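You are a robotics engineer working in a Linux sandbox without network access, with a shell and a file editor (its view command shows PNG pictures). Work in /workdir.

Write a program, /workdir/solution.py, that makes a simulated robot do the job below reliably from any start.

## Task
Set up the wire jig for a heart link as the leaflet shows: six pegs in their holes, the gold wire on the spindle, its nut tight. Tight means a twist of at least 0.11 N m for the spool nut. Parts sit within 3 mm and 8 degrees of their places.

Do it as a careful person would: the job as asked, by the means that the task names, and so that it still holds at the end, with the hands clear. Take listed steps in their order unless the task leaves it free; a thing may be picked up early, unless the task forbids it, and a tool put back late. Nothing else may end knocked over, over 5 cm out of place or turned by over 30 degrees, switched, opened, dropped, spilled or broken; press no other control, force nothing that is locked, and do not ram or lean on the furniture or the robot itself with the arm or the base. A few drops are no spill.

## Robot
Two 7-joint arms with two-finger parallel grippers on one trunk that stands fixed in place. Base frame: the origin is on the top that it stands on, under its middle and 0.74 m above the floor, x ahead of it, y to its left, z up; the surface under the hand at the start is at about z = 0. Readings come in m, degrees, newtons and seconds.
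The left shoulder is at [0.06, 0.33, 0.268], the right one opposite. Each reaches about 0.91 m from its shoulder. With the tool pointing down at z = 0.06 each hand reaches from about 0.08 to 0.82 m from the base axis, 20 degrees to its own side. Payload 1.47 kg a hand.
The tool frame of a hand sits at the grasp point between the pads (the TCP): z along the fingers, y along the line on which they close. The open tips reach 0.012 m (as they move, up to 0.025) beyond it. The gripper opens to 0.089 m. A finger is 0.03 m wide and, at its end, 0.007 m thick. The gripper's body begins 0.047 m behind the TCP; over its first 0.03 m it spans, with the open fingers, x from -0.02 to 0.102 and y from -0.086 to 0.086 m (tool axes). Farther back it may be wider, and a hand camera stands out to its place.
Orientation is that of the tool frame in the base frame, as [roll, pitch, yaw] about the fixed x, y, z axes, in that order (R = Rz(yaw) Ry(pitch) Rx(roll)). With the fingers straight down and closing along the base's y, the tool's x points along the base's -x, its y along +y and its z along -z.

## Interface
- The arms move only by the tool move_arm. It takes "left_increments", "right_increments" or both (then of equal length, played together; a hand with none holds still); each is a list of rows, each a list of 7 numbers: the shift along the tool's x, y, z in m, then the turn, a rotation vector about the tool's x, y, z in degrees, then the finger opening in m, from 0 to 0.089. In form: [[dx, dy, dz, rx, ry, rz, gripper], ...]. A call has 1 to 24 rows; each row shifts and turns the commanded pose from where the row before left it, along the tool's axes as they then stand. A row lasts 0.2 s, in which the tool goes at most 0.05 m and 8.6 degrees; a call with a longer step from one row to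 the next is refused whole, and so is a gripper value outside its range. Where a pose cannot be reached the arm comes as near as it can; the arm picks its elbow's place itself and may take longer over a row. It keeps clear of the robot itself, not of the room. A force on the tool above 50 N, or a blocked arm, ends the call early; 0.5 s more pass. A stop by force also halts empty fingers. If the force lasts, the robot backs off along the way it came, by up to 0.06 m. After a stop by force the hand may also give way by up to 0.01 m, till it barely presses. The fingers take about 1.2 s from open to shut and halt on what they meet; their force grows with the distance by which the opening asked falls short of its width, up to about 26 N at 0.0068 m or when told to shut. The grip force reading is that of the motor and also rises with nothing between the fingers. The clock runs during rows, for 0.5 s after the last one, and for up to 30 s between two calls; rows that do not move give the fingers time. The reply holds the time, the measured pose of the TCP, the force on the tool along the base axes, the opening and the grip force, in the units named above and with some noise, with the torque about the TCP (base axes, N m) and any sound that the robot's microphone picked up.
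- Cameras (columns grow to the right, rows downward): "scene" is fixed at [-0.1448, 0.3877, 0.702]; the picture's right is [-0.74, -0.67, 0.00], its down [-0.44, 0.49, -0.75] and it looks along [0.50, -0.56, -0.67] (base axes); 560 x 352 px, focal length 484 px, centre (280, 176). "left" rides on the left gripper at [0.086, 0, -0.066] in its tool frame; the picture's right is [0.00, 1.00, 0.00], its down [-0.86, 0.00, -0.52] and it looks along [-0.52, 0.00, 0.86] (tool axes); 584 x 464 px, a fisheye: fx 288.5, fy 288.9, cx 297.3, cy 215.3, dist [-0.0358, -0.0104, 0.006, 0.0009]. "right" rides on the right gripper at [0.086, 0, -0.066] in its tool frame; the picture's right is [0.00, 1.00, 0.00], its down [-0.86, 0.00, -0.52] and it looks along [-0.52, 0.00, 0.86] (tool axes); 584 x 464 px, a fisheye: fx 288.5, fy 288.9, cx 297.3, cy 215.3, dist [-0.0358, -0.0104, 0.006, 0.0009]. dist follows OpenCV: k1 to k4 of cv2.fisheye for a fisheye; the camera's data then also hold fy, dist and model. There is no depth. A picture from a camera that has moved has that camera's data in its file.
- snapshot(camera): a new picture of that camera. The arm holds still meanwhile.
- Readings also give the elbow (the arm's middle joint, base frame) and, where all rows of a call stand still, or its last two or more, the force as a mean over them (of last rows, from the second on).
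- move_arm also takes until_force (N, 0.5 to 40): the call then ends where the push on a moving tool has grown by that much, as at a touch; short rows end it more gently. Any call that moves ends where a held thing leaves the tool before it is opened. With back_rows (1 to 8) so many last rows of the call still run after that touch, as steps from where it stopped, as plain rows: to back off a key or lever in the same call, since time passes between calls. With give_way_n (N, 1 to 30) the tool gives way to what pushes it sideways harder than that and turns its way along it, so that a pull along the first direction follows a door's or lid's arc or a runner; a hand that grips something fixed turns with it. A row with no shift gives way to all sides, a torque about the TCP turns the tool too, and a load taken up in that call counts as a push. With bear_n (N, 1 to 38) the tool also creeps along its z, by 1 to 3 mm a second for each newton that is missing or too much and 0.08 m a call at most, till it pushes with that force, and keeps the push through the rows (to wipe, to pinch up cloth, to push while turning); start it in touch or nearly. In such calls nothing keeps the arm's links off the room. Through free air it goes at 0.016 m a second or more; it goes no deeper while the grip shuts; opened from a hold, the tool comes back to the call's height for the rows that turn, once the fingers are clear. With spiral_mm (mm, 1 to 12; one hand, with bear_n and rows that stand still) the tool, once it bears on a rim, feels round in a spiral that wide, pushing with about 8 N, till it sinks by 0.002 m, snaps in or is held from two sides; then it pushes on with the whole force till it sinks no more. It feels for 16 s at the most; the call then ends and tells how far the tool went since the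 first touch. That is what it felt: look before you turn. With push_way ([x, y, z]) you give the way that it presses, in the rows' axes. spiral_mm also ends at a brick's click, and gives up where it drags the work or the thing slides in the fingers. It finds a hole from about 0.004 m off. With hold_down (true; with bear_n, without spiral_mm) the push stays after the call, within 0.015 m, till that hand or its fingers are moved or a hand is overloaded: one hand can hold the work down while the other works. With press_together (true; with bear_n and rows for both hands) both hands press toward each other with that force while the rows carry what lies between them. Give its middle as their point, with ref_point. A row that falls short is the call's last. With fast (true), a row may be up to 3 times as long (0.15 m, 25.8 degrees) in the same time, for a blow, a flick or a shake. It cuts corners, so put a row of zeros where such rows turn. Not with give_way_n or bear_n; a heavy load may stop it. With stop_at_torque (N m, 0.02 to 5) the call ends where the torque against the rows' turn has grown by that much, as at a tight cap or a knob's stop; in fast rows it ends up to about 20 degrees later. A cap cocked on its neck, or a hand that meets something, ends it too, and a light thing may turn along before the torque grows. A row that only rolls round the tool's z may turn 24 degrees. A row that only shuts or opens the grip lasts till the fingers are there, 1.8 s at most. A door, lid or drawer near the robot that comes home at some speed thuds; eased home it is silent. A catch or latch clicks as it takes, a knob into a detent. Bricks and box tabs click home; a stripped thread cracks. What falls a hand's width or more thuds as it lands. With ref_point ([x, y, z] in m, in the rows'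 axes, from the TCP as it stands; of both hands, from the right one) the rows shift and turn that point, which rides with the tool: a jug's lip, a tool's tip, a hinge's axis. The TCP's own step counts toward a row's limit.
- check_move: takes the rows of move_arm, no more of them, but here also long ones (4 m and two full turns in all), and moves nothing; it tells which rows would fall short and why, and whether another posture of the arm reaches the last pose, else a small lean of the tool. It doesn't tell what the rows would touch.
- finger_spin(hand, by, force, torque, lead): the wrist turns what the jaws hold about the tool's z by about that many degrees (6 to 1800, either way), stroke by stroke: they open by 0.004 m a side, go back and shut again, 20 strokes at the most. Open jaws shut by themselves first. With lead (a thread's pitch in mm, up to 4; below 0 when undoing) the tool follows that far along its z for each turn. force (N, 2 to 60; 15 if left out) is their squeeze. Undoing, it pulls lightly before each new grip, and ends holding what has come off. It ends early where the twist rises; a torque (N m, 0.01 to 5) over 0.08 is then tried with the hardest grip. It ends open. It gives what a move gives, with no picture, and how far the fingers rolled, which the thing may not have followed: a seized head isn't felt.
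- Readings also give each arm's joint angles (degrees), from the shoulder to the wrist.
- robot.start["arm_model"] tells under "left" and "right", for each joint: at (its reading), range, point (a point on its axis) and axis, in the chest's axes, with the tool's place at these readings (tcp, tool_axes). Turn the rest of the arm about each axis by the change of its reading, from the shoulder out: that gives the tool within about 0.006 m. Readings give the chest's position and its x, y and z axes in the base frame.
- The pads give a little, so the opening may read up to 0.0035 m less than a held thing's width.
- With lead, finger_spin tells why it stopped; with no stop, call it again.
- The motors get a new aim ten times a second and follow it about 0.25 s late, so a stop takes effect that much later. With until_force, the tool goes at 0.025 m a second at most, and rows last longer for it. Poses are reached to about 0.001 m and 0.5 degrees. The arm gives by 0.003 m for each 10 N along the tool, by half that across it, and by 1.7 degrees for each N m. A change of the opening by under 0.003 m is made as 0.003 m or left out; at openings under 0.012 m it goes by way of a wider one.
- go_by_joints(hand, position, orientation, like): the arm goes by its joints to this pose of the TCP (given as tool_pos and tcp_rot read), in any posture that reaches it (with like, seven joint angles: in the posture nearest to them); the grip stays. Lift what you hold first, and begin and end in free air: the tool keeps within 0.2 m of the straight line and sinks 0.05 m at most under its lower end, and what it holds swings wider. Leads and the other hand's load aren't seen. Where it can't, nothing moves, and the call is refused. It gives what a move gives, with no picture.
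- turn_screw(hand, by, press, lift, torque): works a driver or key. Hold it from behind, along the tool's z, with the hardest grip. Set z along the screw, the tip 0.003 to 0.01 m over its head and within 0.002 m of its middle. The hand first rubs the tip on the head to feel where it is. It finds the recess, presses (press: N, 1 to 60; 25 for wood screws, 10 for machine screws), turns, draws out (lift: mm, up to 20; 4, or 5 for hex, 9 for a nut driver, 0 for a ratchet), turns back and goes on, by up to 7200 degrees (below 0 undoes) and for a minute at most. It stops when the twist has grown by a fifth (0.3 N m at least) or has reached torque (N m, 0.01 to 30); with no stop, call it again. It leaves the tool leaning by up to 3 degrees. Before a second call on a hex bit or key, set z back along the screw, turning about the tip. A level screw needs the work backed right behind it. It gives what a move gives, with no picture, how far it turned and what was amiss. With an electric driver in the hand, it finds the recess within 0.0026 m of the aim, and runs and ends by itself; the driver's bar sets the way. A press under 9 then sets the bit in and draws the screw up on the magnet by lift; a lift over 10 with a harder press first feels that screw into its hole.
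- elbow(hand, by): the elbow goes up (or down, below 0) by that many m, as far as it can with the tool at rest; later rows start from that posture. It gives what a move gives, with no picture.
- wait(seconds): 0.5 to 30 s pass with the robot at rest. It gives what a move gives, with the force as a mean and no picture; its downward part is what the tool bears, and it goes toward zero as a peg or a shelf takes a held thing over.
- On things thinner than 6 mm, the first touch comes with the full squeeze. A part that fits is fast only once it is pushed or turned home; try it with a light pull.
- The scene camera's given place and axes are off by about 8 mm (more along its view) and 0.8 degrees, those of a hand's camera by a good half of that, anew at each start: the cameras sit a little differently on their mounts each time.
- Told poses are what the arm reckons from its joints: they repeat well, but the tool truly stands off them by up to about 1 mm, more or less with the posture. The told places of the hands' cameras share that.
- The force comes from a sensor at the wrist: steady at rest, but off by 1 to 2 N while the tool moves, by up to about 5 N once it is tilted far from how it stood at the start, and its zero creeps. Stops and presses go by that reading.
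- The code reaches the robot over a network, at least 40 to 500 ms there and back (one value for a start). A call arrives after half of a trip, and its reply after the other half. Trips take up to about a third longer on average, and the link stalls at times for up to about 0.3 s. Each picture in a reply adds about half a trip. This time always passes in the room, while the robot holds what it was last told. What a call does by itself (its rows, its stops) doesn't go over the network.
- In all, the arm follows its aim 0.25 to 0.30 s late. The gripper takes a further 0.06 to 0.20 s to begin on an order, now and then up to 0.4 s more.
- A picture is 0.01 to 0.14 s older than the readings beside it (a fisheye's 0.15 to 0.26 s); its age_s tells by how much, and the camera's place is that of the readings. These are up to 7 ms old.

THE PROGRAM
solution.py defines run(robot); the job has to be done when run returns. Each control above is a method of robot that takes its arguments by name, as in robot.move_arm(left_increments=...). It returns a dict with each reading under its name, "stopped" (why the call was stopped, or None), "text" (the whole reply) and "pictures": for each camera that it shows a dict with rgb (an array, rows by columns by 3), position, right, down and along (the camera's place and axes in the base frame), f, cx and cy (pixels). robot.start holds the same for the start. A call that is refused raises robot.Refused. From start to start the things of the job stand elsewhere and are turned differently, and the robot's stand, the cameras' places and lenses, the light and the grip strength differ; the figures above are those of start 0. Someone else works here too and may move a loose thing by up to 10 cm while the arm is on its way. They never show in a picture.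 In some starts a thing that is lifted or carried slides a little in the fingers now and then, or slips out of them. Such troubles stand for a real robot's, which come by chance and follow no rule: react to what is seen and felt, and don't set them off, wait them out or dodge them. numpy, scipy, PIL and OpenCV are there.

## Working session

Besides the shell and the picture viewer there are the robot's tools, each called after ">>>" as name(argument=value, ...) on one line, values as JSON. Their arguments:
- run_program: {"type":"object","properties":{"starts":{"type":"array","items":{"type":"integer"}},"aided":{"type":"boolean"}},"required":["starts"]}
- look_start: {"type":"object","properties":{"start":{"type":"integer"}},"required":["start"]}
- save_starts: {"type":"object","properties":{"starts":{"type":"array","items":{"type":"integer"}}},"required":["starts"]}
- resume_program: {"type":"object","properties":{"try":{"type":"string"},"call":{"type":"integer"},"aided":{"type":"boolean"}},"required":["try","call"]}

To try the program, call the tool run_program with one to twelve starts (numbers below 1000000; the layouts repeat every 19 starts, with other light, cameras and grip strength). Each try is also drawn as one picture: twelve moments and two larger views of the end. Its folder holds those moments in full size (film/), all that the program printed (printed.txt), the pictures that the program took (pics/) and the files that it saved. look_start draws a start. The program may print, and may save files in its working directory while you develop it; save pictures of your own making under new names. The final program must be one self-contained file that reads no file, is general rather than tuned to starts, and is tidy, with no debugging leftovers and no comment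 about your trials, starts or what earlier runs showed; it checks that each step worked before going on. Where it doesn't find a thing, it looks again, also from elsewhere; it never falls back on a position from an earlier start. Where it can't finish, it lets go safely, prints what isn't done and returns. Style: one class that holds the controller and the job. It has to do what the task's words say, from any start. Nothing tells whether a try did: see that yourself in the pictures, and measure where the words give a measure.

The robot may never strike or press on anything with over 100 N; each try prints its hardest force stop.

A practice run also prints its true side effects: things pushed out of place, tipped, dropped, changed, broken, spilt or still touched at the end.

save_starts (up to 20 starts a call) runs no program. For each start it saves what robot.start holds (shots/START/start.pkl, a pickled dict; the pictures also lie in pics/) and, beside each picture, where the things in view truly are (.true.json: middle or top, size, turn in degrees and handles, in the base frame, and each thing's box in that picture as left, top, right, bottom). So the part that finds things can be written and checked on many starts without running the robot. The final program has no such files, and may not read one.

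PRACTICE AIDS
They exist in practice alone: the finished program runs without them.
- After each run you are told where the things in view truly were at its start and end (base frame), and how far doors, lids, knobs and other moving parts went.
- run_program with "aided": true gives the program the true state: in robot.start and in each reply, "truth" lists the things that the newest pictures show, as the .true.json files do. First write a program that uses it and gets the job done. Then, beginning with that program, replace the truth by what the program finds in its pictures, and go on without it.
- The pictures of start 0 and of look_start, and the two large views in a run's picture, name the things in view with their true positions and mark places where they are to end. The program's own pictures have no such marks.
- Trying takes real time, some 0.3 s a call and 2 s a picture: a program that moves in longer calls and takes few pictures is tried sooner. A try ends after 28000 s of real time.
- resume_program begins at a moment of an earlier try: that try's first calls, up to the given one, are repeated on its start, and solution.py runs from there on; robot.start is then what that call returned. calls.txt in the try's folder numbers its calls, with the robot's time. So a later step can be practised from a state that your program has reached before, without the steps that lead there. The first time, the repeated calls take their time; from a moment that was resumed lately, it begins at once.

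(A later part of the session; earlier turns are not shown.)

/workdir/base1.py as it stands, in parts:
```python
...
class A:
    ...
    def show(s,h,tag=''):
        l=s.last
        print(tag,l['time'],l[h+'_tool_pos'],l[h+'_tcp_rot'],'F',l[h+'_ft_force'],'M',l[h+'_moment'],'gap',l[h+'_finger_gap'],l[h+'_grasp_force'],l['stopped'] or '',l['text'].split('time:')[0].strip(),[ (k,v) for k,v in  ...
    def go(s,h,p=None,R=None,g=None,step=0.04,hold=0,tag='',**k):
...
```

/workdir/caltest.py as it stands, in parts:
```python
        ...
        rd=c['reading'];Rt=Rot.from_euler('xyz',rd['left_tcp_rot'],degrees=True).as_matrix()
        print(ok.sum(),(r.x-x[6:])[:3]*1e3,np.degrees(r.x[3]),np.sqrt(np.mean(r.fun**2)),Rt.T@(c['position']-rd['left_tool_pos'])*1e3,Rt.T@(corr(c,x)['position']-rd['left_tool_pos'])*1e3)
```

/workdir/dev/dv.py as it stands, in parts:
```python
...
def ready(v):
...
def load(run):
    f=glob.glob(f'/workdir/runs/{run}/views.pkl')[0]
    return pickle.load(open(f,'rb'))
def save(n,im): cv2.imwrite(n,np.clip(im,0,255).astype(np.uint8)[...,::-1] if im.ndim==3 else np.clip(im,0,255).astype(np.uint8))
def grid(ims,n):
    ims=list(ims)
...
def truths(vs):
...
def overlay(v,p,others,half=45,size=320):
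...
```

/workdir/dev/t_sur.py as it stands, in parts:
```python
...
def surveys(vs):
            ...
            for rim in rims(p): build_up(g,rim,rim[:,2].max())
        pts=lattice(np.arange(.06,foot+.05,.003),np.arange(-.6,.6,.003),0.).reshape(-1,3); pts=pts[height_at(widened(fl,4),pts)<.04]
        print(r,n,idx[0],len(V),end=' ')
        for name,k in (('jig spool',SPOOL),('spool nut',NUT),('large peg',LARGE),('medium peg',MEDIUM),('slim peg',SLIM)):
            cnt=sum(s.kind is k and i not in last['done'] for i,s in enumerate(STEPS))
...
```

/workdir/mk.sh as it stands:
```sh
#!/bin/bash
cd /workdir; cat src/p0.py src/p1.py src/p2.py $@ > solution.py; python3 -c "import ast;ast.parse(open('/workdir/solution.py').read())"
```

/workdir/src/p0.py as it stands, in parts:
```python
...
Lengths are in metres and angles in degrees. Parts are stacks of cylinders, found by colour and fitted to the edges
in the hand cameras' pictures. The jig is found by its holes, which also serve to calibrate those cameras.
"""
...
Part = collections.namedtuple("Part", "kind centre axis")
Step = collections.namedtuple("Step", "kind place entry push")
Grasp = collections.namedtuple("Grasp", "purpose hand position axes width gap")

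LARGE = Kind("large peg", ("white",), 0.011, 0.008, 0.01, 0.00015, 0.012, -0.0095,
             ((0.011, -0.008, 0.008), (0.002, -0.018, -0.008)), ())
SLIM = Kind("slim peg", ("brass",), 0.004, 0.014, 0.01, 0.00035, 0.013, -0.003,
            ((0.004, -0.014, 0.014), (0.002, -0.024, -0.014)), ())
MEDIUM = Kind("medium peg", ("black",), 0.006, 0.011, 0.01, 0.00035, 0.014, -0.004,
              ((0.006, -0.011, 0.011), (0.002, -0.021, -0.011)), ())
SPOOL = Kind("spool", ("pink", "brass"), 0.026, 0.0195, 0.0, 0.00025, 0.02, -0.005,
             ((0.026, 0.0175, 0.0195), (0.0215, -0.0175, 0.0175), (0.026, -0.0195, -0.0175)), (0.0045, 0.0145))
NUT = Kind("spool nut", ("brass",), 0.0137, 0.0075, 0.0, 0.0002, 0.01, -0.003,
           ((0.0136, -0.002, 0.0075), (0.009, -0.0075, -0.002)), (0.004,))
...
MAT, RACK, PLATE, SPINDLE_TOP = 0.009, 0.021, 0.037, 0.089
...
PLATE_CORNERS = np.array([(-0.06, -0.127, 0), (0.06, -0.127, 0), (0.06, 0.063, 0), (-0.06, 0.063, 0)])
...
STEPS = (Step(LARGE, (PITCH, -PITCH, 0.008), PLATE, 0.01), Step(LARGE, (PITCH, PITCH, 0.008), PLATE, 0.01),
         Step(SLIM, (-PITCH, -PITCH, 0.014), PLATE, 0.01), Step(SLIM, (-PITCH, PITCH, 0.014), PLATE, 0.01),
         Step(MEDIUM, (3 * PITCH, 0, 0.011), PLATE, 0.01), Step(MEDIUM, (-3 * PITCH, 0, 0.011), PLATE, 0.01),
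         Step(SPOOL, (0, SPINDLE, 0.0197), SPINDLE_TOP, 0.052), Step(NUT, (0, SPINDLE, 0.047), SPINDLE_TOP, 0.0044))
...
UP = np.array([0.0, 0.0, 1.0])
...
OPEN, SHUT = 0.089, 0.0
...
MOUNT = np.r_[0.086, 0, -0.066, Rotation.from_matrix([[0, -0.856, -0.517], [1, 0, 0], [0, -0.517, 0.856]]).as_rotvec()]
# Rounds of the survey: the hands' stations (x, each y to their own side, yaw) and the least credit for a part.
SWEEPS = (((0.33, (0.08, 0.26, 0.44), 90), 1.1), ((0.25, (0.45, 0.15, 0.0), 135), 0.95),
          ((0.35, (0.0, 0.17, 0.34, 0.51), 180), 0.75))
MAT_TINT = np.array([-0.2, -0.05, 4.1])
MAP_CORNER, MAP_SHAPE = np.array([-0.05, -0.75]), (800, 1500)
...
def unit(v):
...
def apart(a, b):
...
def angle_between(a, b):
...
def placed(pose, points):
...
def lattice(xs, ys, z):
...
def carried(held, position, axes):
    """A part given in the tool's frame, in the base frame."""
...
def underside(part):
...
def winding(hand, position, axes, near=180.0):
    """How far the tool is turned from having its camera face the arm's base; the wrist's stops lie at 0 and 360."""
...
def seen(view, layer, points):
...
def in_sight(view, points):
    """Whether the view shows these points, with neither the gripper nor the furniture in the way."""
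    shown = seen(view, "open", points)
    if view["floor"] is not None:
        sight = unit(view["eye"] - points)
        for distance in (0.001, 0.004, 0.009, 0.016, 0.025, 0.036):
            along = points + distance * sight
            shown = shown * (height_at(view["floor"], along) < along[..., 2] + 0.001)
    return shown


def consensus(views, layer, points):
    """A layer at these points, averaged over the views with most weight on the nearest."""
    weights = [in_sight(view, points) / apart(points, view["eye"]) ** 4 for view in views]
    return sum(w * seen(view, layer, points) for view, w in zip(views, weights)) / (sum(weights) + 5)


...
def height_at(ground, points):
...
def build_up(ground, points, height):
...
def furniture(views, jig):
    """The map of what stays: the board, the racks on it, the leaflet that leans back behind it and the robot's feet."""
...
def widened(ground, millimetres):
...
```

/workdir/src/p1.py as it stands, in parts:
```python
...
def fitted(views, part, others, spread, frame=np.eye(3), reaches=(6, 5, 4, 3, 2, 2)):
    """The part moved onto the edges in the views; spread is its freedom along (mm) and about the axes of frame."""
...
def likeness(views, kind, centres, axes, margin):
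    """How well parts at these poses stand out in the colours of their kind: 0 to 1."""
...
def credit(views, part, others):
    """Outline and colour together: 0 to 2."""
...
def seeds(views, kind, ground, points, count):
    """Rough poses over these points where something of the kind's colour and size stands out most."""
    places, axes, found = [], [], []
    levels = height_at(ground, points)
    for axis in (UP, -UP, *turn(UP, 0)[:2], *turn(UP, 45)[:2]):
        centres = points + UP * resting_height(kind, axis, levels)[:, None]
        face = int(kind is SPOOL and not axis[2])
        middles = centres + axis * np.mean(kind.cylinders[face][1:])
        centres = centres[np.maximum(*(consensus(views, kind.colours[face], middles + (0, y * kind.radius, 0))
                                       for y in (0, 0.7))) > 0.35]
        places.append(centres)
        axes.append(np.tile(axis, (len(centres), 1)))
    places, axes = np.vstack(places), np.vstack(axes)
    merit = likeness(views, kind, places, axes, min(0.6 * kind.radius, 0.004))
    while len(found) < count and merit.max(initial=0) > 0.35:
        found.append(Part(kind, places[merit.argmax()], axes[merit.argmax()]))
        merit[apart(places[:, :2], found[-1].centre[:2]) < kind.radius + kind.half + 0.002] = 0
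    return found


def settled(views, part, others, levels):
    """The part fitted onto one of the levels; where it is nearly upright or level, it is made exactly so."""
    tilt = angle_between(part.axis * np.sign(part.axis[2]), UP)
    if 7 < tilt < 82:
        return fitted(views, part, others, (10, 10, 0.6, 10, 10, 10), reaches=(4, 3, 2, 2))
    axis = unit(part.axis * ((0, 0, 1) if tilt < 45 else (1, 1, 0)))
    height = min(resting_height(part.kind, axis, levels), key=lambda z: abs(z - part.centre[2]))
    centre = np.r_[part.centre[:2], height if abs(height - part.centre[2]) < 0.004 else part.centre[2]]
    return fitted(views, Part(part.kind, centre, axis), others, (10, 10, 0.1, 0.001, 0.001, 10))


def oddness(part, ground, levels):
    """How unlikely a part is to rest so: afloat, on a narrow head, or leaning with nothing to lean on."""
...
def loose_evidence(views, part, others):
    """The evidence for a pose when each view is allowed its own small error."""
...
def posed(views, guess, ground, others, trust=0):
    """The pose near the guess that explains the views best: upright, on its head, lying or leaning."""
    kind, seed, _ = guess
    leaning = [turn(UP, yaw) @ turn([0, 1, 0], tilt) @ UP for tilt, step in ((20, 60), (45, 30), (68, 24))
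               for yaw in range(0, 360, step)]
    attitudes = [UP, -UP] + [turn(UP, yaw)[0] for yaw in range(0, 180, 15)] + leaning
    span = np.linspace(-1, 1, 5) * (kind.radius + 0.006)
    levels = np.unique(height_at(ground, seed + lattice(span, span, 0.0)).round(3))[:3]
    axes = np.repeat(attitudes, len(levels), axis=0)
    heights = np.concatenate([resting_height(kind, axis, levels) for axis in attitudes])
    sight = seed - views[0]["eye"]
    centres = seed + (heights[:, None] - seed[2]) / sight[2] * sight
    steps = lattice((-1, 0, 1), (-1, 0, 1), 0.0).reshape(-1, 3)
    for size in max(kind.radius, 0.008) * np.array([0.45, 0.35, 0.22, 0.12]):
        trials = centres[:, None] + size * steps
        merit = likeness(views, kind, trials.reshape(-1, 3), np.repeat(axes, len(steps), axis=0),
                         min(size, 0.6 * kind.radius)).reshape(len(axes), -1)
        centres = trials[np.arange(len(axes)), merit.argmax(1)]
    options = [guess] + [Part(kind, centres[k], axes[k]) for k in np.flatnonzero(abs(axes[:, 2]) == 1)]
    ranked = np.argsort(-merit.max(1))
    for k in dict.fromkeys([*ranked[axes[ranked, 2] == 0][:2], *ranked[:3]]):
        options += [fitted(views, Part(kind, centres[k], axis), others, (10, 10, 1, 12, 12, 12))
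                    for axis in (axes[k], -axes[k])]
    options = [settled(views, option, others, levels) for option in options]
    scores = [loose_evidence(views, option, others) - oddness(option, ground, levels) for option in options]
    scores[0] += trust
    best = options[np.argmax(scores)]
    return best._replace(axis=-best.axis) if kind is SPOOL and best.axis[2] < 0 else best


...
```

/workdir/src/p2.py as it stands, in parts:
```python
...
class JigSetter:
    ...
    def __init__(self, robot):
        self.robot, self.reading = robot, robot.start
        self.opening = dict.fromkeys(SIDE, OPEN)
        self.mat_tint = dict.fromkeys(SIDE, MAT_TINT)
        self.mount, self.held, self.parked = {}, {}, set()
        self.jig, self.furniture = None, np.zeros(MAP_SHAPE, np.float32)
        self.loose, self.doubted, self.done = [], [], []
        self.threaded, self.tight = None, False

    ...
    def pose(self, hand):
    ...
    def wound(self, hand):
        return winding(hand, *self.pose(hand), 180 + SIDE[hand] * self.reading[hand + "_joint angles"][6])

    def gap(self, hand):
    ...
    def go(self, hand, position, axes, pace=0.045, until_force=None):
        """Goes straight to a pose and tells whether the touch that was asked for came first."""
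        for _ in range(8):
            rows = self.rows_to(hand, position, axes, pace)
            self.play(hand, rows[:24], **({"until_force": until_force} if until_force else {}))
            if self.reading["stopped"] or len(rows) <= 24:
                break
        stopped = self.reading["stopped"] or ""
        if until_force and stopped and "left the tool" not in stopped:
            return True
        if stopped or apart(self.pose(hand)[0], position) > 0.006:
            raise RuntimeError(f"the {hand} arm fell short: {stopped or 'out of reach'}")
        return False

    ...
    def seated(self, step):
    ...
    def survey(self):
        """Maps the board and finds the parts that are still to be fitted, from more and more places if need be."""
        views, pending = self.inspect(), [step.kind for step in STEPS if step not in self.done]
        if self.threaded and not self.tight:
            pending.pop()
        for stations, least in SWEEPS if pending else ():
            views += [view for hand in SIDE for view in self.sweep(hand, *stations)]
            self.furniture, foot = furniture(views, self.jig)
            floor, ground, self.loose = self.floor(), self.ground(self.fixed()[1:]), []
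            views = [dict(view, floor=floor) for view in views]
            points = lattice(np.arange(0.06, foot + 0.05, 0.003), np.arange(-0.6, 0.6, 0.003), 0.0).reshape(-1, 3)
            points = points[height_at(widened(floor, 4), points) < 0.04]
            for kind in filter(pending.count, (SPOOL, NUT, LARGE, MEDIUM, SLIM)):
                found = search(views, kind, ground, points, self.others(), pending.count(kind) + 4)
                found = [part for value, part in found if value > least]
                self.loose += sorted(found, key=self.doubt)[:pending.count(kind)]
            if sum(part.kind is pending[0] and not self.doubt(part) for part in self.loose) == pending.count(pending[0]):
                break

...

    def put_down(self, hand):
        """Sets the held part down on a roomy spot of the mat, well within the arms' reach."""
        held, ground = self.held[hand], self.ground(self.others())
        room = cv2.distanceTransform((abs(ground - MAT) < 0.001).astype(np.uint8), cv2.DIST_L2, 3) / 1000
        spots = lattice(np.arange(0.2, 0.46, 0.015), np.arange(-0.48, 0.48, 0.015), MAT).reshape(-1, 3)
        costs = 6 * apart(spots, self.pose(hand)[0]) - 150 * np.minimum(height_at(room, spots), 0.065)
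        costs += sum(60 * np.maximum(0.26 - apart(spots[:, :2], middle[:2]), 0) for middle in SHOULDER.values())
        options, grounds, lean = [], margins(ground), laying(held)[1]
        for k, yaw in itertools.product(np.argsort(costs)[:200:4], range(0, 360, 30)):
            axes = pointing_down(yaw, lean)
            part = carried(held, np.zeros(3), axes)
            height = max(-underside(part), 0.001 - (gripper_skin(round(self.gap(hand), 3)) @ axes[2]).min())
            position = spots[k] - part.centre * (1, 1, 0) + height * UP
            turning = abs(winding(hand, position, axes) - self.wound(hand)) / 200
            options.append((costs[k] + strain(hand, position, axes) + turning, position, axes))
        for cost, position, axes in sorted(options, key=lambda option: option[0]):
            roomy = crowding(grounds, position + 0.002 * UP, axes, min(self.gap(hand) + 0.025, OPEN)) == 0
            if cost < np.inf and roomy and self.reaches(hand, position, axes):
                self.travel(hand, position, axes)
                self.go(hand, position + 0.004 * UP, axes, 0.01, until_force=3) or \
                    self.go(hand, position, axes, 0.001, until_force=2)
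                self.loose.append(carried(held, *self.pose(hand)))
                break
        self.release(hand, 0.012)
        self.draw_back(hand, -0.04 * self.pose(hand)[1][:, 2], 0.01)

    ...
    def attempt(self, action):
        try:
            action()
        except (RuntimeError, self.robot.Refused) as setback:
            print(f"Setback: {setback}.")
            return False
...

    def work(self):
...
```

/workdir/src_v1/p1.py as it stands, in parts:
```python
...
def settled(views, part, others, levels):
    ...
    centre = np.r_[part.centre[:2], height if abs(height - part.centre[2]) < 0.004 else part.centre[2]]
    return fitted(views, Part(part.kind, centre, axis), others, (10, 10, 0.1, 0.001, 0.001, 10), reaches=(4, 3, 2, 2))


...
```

```bash
cd /workdir && python3 - <<'E'
def rep(a,b):
    global p
    assert p.count(a)==1,(a,p.count(a)); p=p.replace(a,b)
p=open('src/p0.py').read()
a=p.index('    shown = seen(view, "open", points)\n    if view["floor"]'); b=p.index('def consensus')
p=p[:a]+'''    shown = seen(view, "open", points)
    if view["floor"] is None:
        return shown
    along = points + np.multiply.outer((0.001, 0.004, 0.009, 0.016, 0.025, 0.036), unit(view["eye"] - points))
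    return shown * (height_at(view["floor"], along) < along[..., 2] + 0.001).all(0)


'''+p[b:]
open('src/p0.py','w').write(p)
p=open('src/p1.py').read()
rep('''    places, axes, found = [], [], []
    levels = height_at(ground, points)
    for axis in''','''    places, axes, found = [], [], []
    levels = height_at(ground, points)
    coloured = np.max([consensus(views, colour, points + UP * (levels + share * (2 * kind.half + kind.pin))[..., None])
                       for colour in kind.colours for share in (0.2, 0.8)], axis=0) > 0.3
    near = cv2.dilate(coloured.astype(np.uint8), np.ones((5, 5))) * (levels < 0.1) > 0
    points, levels = points[near], levels[near]
    for axis in''')
open('src/p1.py','w').write(p)
p=open('src/p2.py').read()
rep('''np.arange(-0.6, 0.6, 0.003), 0.0).reshape(-1, 3)
            points = points[height_at(widened(floor, 4), points) < 0.04]
''','''np.arange(-0.6, 0.6, 0.003), 0.0)
''')
rep("pending.count(kind) + 4)","pending.count(kind) + extra)")
rep("for stations, least in SWEEPS","for stations, extra, least in SWEEPS")
open('src/p2.py','w').write(p)
p=open('src/p1.py').read()
rep("* (levels < 0.1) > 0","* (height_at(views[0][\"floor\"], points) < 0.04) > 0")
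open('src/p1.py','w').write(p)
p=open('src/p0.py').read()
a=p.index("# Rounds of the survey"); b=p.index("MAT_TINT = ")
p=p[:a]+'''# Rounds of the survey: the hands' stations (x, each y to their own side, yaw), spare candidates and the least credit.
SWEEPS = (((0.33, (0.08, 0.26, 0.44), 90), 2, 1.1), ((0.25, (0.45, 0.15, 0.0), 135), 5, 0.95),
          ((0.35, (0.0, 0.17, 0.34, 0.51), 180), 8, 0.75))
'''+p[b:]
open('src/p0.py','w').write(p)
s=open('dev/t_sur.py').read().replace(".reshape(-1,3); pts=pts[height_at(widened(fl,4),pts)<.04]","").replace("cnt+4","cnt+(2 if len(V)<10 else 5)")
open('dev/t_sur.py','w').write(s)
E
cat > dev/foot.py <<'E'


# ==== DEV
import pickle, sys, time, traceback, random
np.set_printoptions(precision=1, suppress=True, linewidth=200)
FORCE, FORCE_MAX, FORCE_KINDS = 0.0, 5, None
KN = {'large peg': LARGE, 'slim peg': SLIM, 'medium peg': MEDIUM, 'jig spool': SPOOL, 'spool nut': NUT}
LOG = open('log.txt', 'w')
def log(*a):
    _print(*a, file=LOG); LOG.flush()
def tilt(p): return round(angle_between(p.axis, UP))
def fmt(p): return f"{p.kind.name} {p.centre*1e3} t{tilt(p)}"
class Dev(JigSetter):
    def __init__(self, robot):
        super().__init__(robot); self.views = []; self.truth = None; self.stats = []; self.trigger = None; self.forced = []; self.checks = 0
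        self.rng = random.Random(str(robot.start['left_tool_pos']) + str(robot.start['pictures']['scene']['position']))
    def T(self): return f"[{self.reading['time']:.0f}s v{len(self.views)-1}]"
    def err(self, p):
        c = p.centre - p.axis * p.kind.pin / 2
        ts = [t for t in self.truth or [] if KN.get(t['name']) is p.kind]
        if not ts: return ''
        t = min(ts, key=lambda t: apart(c, np.array(t['centre'])))
        return f"err{(c - t['centre'])*1e3} tt{t['tilt']}"
    def look(self, hand):
        snap = self.robot.snapshot; box = {}
        class R:
            def __getattr__(s, n): return getattr(real, n)
            def snapshot(s, **k): box['r'] = snap(**k); return box['r']
        real = self.robot; self.robot = R()
        try: v = super().look(hand)
        finally: self.robot = real
        self.truth = box['r'].get('truth')
        keep = {k: x for k, x in v.items() if k not in ('colour', 'red', 'open', 'green', 'wood', 'white', 'pink', 'black', 'brass', 'floor')}
        keep.update(hand=hand, truth=self.truth, time=self.reading['time'], jig=self.jig, held=self.held.get(hand), loose=list(self.loose), done=[STEPS.index(s) for s in self.done],
                    tag='/'.join(f.name for f in traceback.extract_stack()[-7:-1]))
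        for k in ('held',):
            if keep[k] is not None: keep[k] = (keep[k].kind.name, keep[k].centre, keep[k].axis)
        keep['loose'] = [(p.kind.name, p.centre, p.axis) for p in keep['loose']]
        self.views.append(keep); v['n'] = len(self.views) - 1
        return v
    def play(self, hand, rows, **o):
        if self.trigger and hand in self.held and len(self.held) == 1 and not o and rows[0][6] == SHUT and self.reading['time'] + .2 * len(rows) > self.trigger and np.any(np.array(rows)[:, :6]):
            k = int(np.clip((self.trigger - self.reading['time']) / .2, 1, len(rows))); self.trigger = None; self.forced.append(self.held[hand].kind)
            rows = [list(r) for r in rows[:k + 3]]
            for r in rows[max(k - 2, 0):]: r[6] = min(self.gap(hand) + .012, OPEN)
            super().play(hand, rows + [[0] * 6 + [rows[-1][6]]]); super().play(hand, [[0] * 7])
            self.reading = dict(self.reading, stopped='FORCED: the held thing left the tool')
        else: super().play(hand, rows, **o)
        extra = self.reading['text'].split('time:')[0].strip()
        if self.reading['stopped'] or 'ound' in extra: log(self.T(), '   stop', hand, self.pose(hand)[0]*1e3, self.reading[hand+'_ft_force'], (self.reading['stopped'] or '')[:70], '|', extra[-80:] if 'ound' in extra else '')
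        if 'out of reach' in self.reading['text']: log(self.T(), '   short', hand, self.pose(hand)[0]*1e3, self.reading[hand+'_joint angles'], [l for l in self.reading['text'].split('\n') if 'out of reach' in l][0][55:200])
    def calibrate(self, hand):
        super().calibrate(hand); log(self.T(), 'mount', hand, (self.mount[hand]-MOUNT)*1e3, 'jig', self.jig*(1e3,1e3,1e3,1))
    def survey(self):
        t = time.process_time(); n = len(self.views); super().survey()
        log(self.T(), 'survey', len(self.views) - n, 'views', 'cpu %.0f' % (time.process_time()-t), 'done', [STEPS.index(s) for s in self.done], 'jig', self.jig*(1e3,1e3,1e3,1), 'threaded' * bool(self.threaded))
        self.truth = [t for v in self.views[n:] for t in v['truth'] or []]
        for p in self.loose: log('     ', fmt(p), self.err(p))
    def shown(self, views, step, rise=0.):
        e = self.seated(step); e = e._replace(centre=e.centre + rise * UP); o = [self.seated(x) for x in self.done if x is not step]
        p = fitted(views, e, o, (1, 1, 1, 2, 2, 2), reaches=(4, 3, 2, 2)); r = super().shown(views, step, rise); c = credit(views, p, o)
        if len(views) == 1 or (step in self.done) != bool(r) and not rise or .95 < c < 1.25: log(self.T(), '  shows', STEPS.index(step), rise or '', bool(r), (p.centre-e.centre)*1e3, 't', tilt(p), 'cr %.2f' % c)
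        return r
    def plan(self, part, step):
        t = time.process_time(); self.checks = 0
        try: g = super().plan(part, step)
        except RuntimeError: log(self.T(), '  plan', fmt(part), self.err(part), 'NONE', self.checks); raise
        log(self.T(), '  plan', fmt(part), self.err(part), '->', g.purpose, g.hand, 'rho %.0f lean %.0f gap %.0f' % (winding(g.hand, g.position, g.axes), np.degrees(np.arcsin(g.axes[2, 0])), g.gap*1e3), 'no' * bool(self.checks), self.checks or '', 'cpu %.1f' % (time.process_time()-t))
        return g
    def reaches(self, hand, p, a):
        r = super().reaches(hand, p, a); self.checks += not r
        return r
    def close_on(self, hand, part, width=None):
        try: super().close_on(hand, part, width)
        finally: log(self.T(), '  close', hand, fmt(part), self.err(part), 'gap %.1f' % (self.gap(hand)*1e3), 'local', (part.centre-self.pose(hand)[0])@self.pose(hand)[1]*1e3)
        self.trigger = None
        if self.rng.random() < FORCE and len(self.forced) < FORCE_MAX and self.forced.count(part.kind) < 2 and (not FORCE_KINDS or part.kind in FORCE_KINDS): self.trigger = self.reading['time'] + self.rng.uniform(3, 10)
    def put_down(self, hand):
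        self.trigger = None; n = len(self.loose); super().put_down(hand); log(self.T(), '  put_down', fmt(self.loose[-1]) if len(self.loose) > n else 'DROPPED', 'no', self.checks)
    def in_hand(self, hand, view):
        old = self.held[hand]
        try: super().in_hand(hand, view)
        except RuntimeError:
            log(self.T(), '  in_hand lost'); raise
        h = self.held[hand]; p = carried(h, *self.pose(hand))
        log(self.T(), '  in_hand d', (h.centre-old.centre)*1e3, 'ang %.1f' % np.degrees(np.arcsin(h.axis[0])), 'cr %.2f' % credit([view], p, []), 'foot %.1f' % (underside(p)*1e3), self.err(p))
    def tighten(self, hand, lead):
        z = self.pose(hand)[0][2]; super().tighten(hand, lead); log(self.T(), '  tighten', self.tight, 'dz %.1f' % ((self.pose(hand)[0][2]-z)*1e3))
    def do(self, step):
        log(self.T(), 'STEP', STEPS.index(step), step.kind.name); super().do(step)
    def attempt(self, action):
        def logged():
            try: action()
            except (RuntimeError, self.robot.Refused) as e:
                log(self.T(), 'SETBACK', str(e)[:150], '/'.join(f.name for f in traceback.extract_tb(e.__traceback__)[2:])); self.stats.append((str(e), len(self.done))); self.trigger = None
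                if self.stats[-3:] == self.stats[-1:] * 3 and 'left the tool' not in str(e): raise SystemError('repeat')
                raise
        return super().attempt(logged)
_print = print
def print(*a, **k):
    import re
    _print(*[re.sub(r'the \w+ arm fell short: (stopped in row.*?: )?|the held thing |; the commanded.*', '', str(x).replace('Setback:', '-'))[:110] for x in a], **k)
def run(robot):
    j = Dev(robot)
    try: j.work()
    except SystemError: print('GAVE UP')
    finally:
        pickle.dump(j.views, open('views.pkl', 'wb')); print('time', j.reading['time'], 'views', len(j.views), 'cpu %.0f' % time.process_time())
E
./mk.sh dev/foot.py; cd dev; python3 t_sur.py 011_start4:0 011_start3:2 011_start5:2; df -h /workdir | tail -1; du -sh /workdir/runs
```

```text
011_start4 0 13 9 | spl 1.84 x0.52 | spt 1.45 x0.87 | lag 1.81 1.72 x0.99 | meg 1.56 1.47 x0.73 | slg 1.68 1.64 28s
011_start3 2 73 15 | spl 1.84 x0.56 | spt 1.47 x0.67 | meg 1.64 1.47 x0.83 | slg X1.26[291, 74, 33] 0.98 25s
011_start5 2 82 15 | spl 1.62 x0.40 | spt 1.29 18s
/dev/vda        252G  3.3G   78G   4% /
1.7G	/workdir/runs
```

```bash
cd /workdir/dev && cat > t1.py <<'E'
from t_sur import *
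vs=load('011_start3'); idx=surveys(vs)[2]; V=[ready(vs[i]) for i in idx]; jig=vs[idx[-1]]['jig']
print([(t['centre'],t['tilt']) for t in truths([vs[i] for i in idx]) if t['name']=='slim peg'],vs[idx[-1]]['done'])
fl,foot=furniture(V,jig); build_up(fl,placed(jig,PLATE_CORNERS),PLATE); V=[dict(v,floor=fl) for v in V]
pts=lattice(np.arange(.06,foot+.05,.003),np.arange(-.6,.6,.003),0.)
ims=[]
for s in seeds(V,SLIM,fl,pts,4):
    W=sorted([v for v in V if in_sight(v,s.centre[None])[0]>0],key=lambda v:apart(v['eye'],s.centre))[:3]
    q=posed(W,s,fl,[]); print(s[1:],likeness(V,SLIM,s.centre[None],s.axis[None],.0024),q[1:],credit(W,q,[]),height_at(fl,q.centre[None]))
    ims+=[overlay(v,q,[],35,260) for v in W]
save('../a.png',grid(ims,6))
E
python3 t1.py
```

```text
[([0.271, -0.012, 0.046], 0), ([0.291, 0.087, 0.013], 90)] [0, 1, 2]
(array([ 0.231, -0.285,  0.013]), array([ 0.7071, -0.7071,  0.    ])) [0.7345] (array([ 0.2402, -0.287 ,  0.033 ]), array([ 0., -0.,  1.])) 1.0372143375900138 [0.009]
(array([ 0.27 , -0.012,  0.051]), array([-0., -0., -1.])) [0.6441] (array([ 0.2708, -0.0117,  0.051 ]), array([-0.,  0.,  1.])) 1.3582667545866087 [0.037]
(array([0.294, 0.087, 0.023]), array([-0., -0., -1.])) [0.6048] (array([0.2933, 0.0915, 0.013 ]), array([ 0.2459,  0.9693, -0.    ])) 0.9848048932328959 [0.009]
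(array([ 0.369, -0.198,  0.013]), array([1., 0., 0.])) [0.546] (array([ 0.371 , -0.1952,  0.013 ]), array([-0.2341,  0.9722,  0.    ])) 0.7667017436570498 [0.009]
```

View /workdir/a.png

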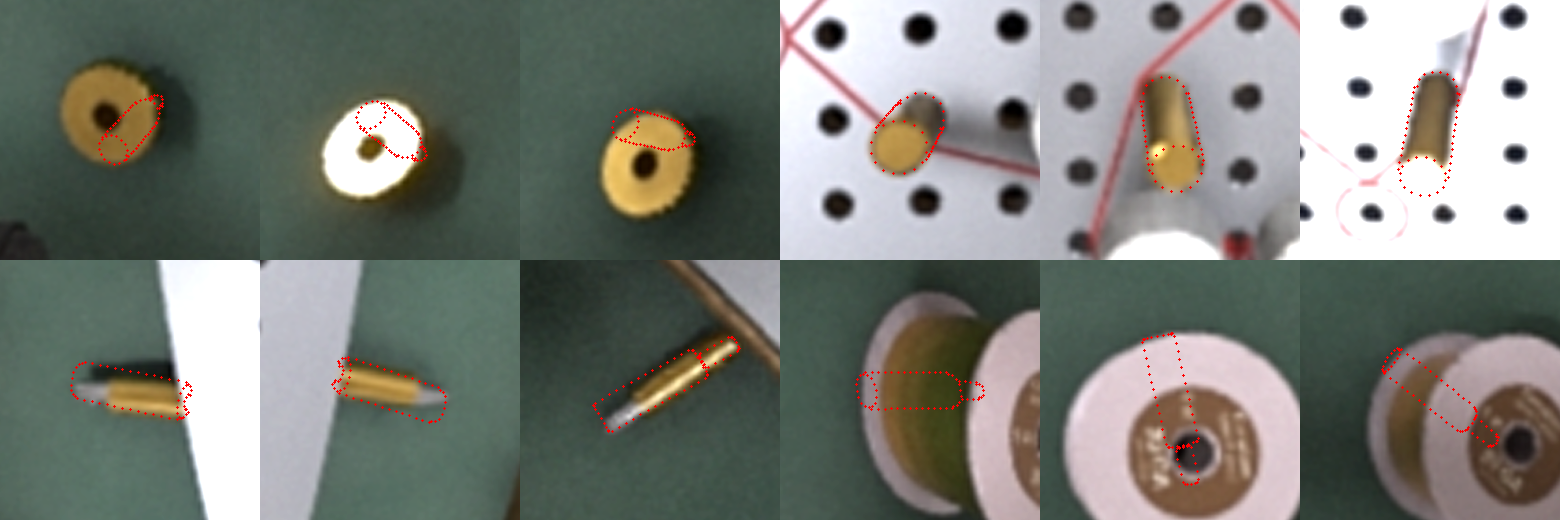

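```bash
cd /workdir && python3 - <<'E'
def rep(a,b):
    global p
    assert p.count(a)==1,(a,p.count(a)); p=p.replace(a,b)
p=open('src/p1.py').read()
a=p.index("    options = [guess] + [Part(kind, centres[k]"); b=p.index("    scores[0] += trust")
p=p[:a]+'''    ranked = np.argsort(-merit.max(1))
    options = [guess] + [Part(kind, centres[k], axes[k]) for k in np.flatnonzero(abs(axes[:, 2]) == 1)]
    options += [Part(kind, centres[k], sign * axes[k]) for k in ranked[axes[ranked, 2] == 0][:2] for sign in (1, -1)]
    options += [fitted(views, Part(kind, centres[k], sign * axes[k]), others, (10, 10, 1, 12, 12, 12))
                for k in ranked[:3] for sign in (1, -1)]
    options = [settled(views, option, others, levels) for option in options]
    _, centres, axes = zip(*options)
    scores = 25 * len(views) * likeness(views, kind, np.array(centres), np.array(axes), 0.0015)
    scores += [loose_evidence(views, option, others) - oddness(option, ground, levels) for option in options]
'''+p[b:]
rep('''    return fitted(views, Part(part.kind, centre, axis), others, (10, 10, 0.1, 0.001, 0.001, 10))''','''    return fitted(views, Part(part.kind, centre, axis), others, (10, 10, 0.1, 0.001, 0.001, 10),
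                  reaches=(6, 5, 4, 3, 2, 2)[2 * (part.kind.radius < 0.01):])''')
open('src/p1.py','w').write(p)
E
cd dev; python3 t1.py & python3 t_bench.py -1; wait
```

```text
[([0.271, -0.012, 0.046], 0), ([0.291, 0.087, 0.013], 90)] [0, 1, 2]
(array([ 0.231, -0.285,  0.013]), array([ 0.7071, -0.7071,  0.    ])) [0.7345] (array([ 0.2403, -0.2869,  0.033 ]), array([ 0., -0.,  1.])) 1.0330877320078682 [0.009]
(array([ 0.27 , -0.012,  0.051]), array([-0., -0., -1.])) [0.6441] (array([ 0.2708, -0.0117,  0.051 ]), array([-0.,  0.,  1.])) 1.3575356399315646 [0.037]
(array([0.294, 0.087, 0.023]), array([-0., -0., -1.])) [0.6048] (array([0.2933, 0.0917, 0.013 ]), array([ 0.2478,  0.9688, -0.    ])) 0.9752001321755832 [0.009]
(array([ 0.369, -0.198,  0.013]), array([1., 0., 0.])) [0.546] (array([ 0.3707, -0.1954,  0.013 ]), array([-0.2538,  0.9673,  0.    ])) 0.7840858093687368 [0.009]
010_start2:73 slim peg [ -81.3 -303.5  -33. ] 90 0 pl 13.3 true -0.8 cr 1.36 true 0.00 74 1 [0. 0. 0.]
010_start2:113 slim peg [ -82.1 -302.1  -33. ] 90 0 pl 15.4 true -0.8 cr 1.35 true 0.00 84 1 [0. 0. 0.]
011_start0:57 large peg [ 0.4 -0.4  1.8] 53 46 pl 53.4 true 55.2 cr 1.78 true 1.79 146 146 [ 0.4 -0.3  1.3]
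69 [0.4788 0.3893 0.192 ] 35.3229501247406
```

```bash
cd /workdir/dev && cat > t1.py <<'E'
from t_sur import *
vs=load('011_start3'); idx=surveys(vs)[2]; V=[ready(vs[i]) for i in idx]; jig=vs[idx[-1]]['jig']
fl,foot=furniture(V,jig); build_up(fl,placed(jig,PLATE_CORNERS),PLATE); V=[dict(v,floor=fl) for v in V]
s=Part(SLIM,np.array([0.294, 0.087, 0.023]),-UP)
W=sorted([v for v in V if in_sight(v,s.centre[None])[0]>0],key=lambda v:apart(v['eye'],s.centre))[:3]
import dv
le=dv.loose_evidence
def spy(views,p,o):
    r=le(views,p,o); print((p.centre*1e3).round(1),p.axis.round(2),'%.1f'%r,'%.1f'%(75*likeness(views,p.kind,p.centre[None],p.axis[None],.0015)[0]),[round(likeness([v],p.kind,p.centre[None],p.axis[None],.0015)[0],2) for v in views]); return r
dv.loose_evidence=spy
q=posed(W,s,fl,[]); print('true')
for y in (.080,.082,.084): spy(W,Part(SLIM,np.array([.291,y,.013]),unit(np.array([-.15,-1,0]))),[])
E
python3 t1.py
```

```text
[293.2  87.6  23. ] [ 0. -0. -1.] -18.0 32.7 [np.float64(0.41), np.float64(0.41), np.float64(0.5)]
[294.   79.3  33. ] [-0. -0.  1.] -22.6 26.9 [np.float64(0.38), np.float64(0.17), np.float64(0.6)]
[290.7  84.8  23. ] [ 0. -0. -1.] -24.9 33.5 [np.float64(0.37), np.float64(0.41), np.float64(0.59)]
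[294.3  95.2  13. ] [-0.24 -0.97  0.  ] -28.0 36.4 [np.float64(0.51), np.float64(0.52), np.float64(0.39)]
[294.3  95.2  13. ] [ 0.27  0.96 -0.  ] -1.5 36.5 [np.float64(0.5), np.float64(0.53), np.float64(0.39)]
[291.4  94.3  13. ] [ 0. -1.  0.] -21.0 33.6 [np.float64(0.41), np.float64(0.5), np.float64(0.4)]
[291.5  96.2  13. ] [-0.01  1.    0.  ] -3.7 34.7 [np.float64(0.48), np.float64(0.51), np.float64(0.36)]
[293.4  90.8  13. ] [-0.21 -0.98 -0.  ] -0.4 31.6 [np.float64(0.42), np.float64(0.39), np.float64(0.44)]
[293.3  91.7  13. ] [ 0.25  0.97 -0.  ] 16.8 33.7 [np.float64(0.45), np.float64(0.44), np.float64(0.44)]
[296.9  77.   27.6] [ 0.26 -0.74  0.62] -10.2 32.6 [np.float64(0.61), np.float64(0.22), np.float64(0.44)]
[296.1  79.   24.8] [-0.3   0.65 -0.7 ] -6.0 38.3 [np.float64(0.68), np.float64(0.38), np.float64(0.41)]
[286.5  77.2  27.4] [-0.29 -0.75  0.6 ] -6.3 31.3 [np.float64(0.24), np.float64(0.59), np.float64(0.39)]
[288.   79.3  23.8] [ 0.35  0.62 -0.7 ] -8.8 37.4 [np.float64(0.39), np.float64(0.61), np.float64(0.49)]
true
[291.  80.  13.] [-0.15 -0.99  0.  ] 6.7 37.1 [np.float64(0.46), np.float64(0.46), np.float64(0.58)]
[291.  82.  13.] [-0.15 -0.99  0.  ] 28.1 38.1 [np.float64(0.43), np.float64(0.52), np.float64(0.59)]
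[291.  84.  13.] [-0.15 -0.99  0.  ] -3.3 32.0 [np.float64(0.35), np.float64(0.41), np.float64(0.56)]
```

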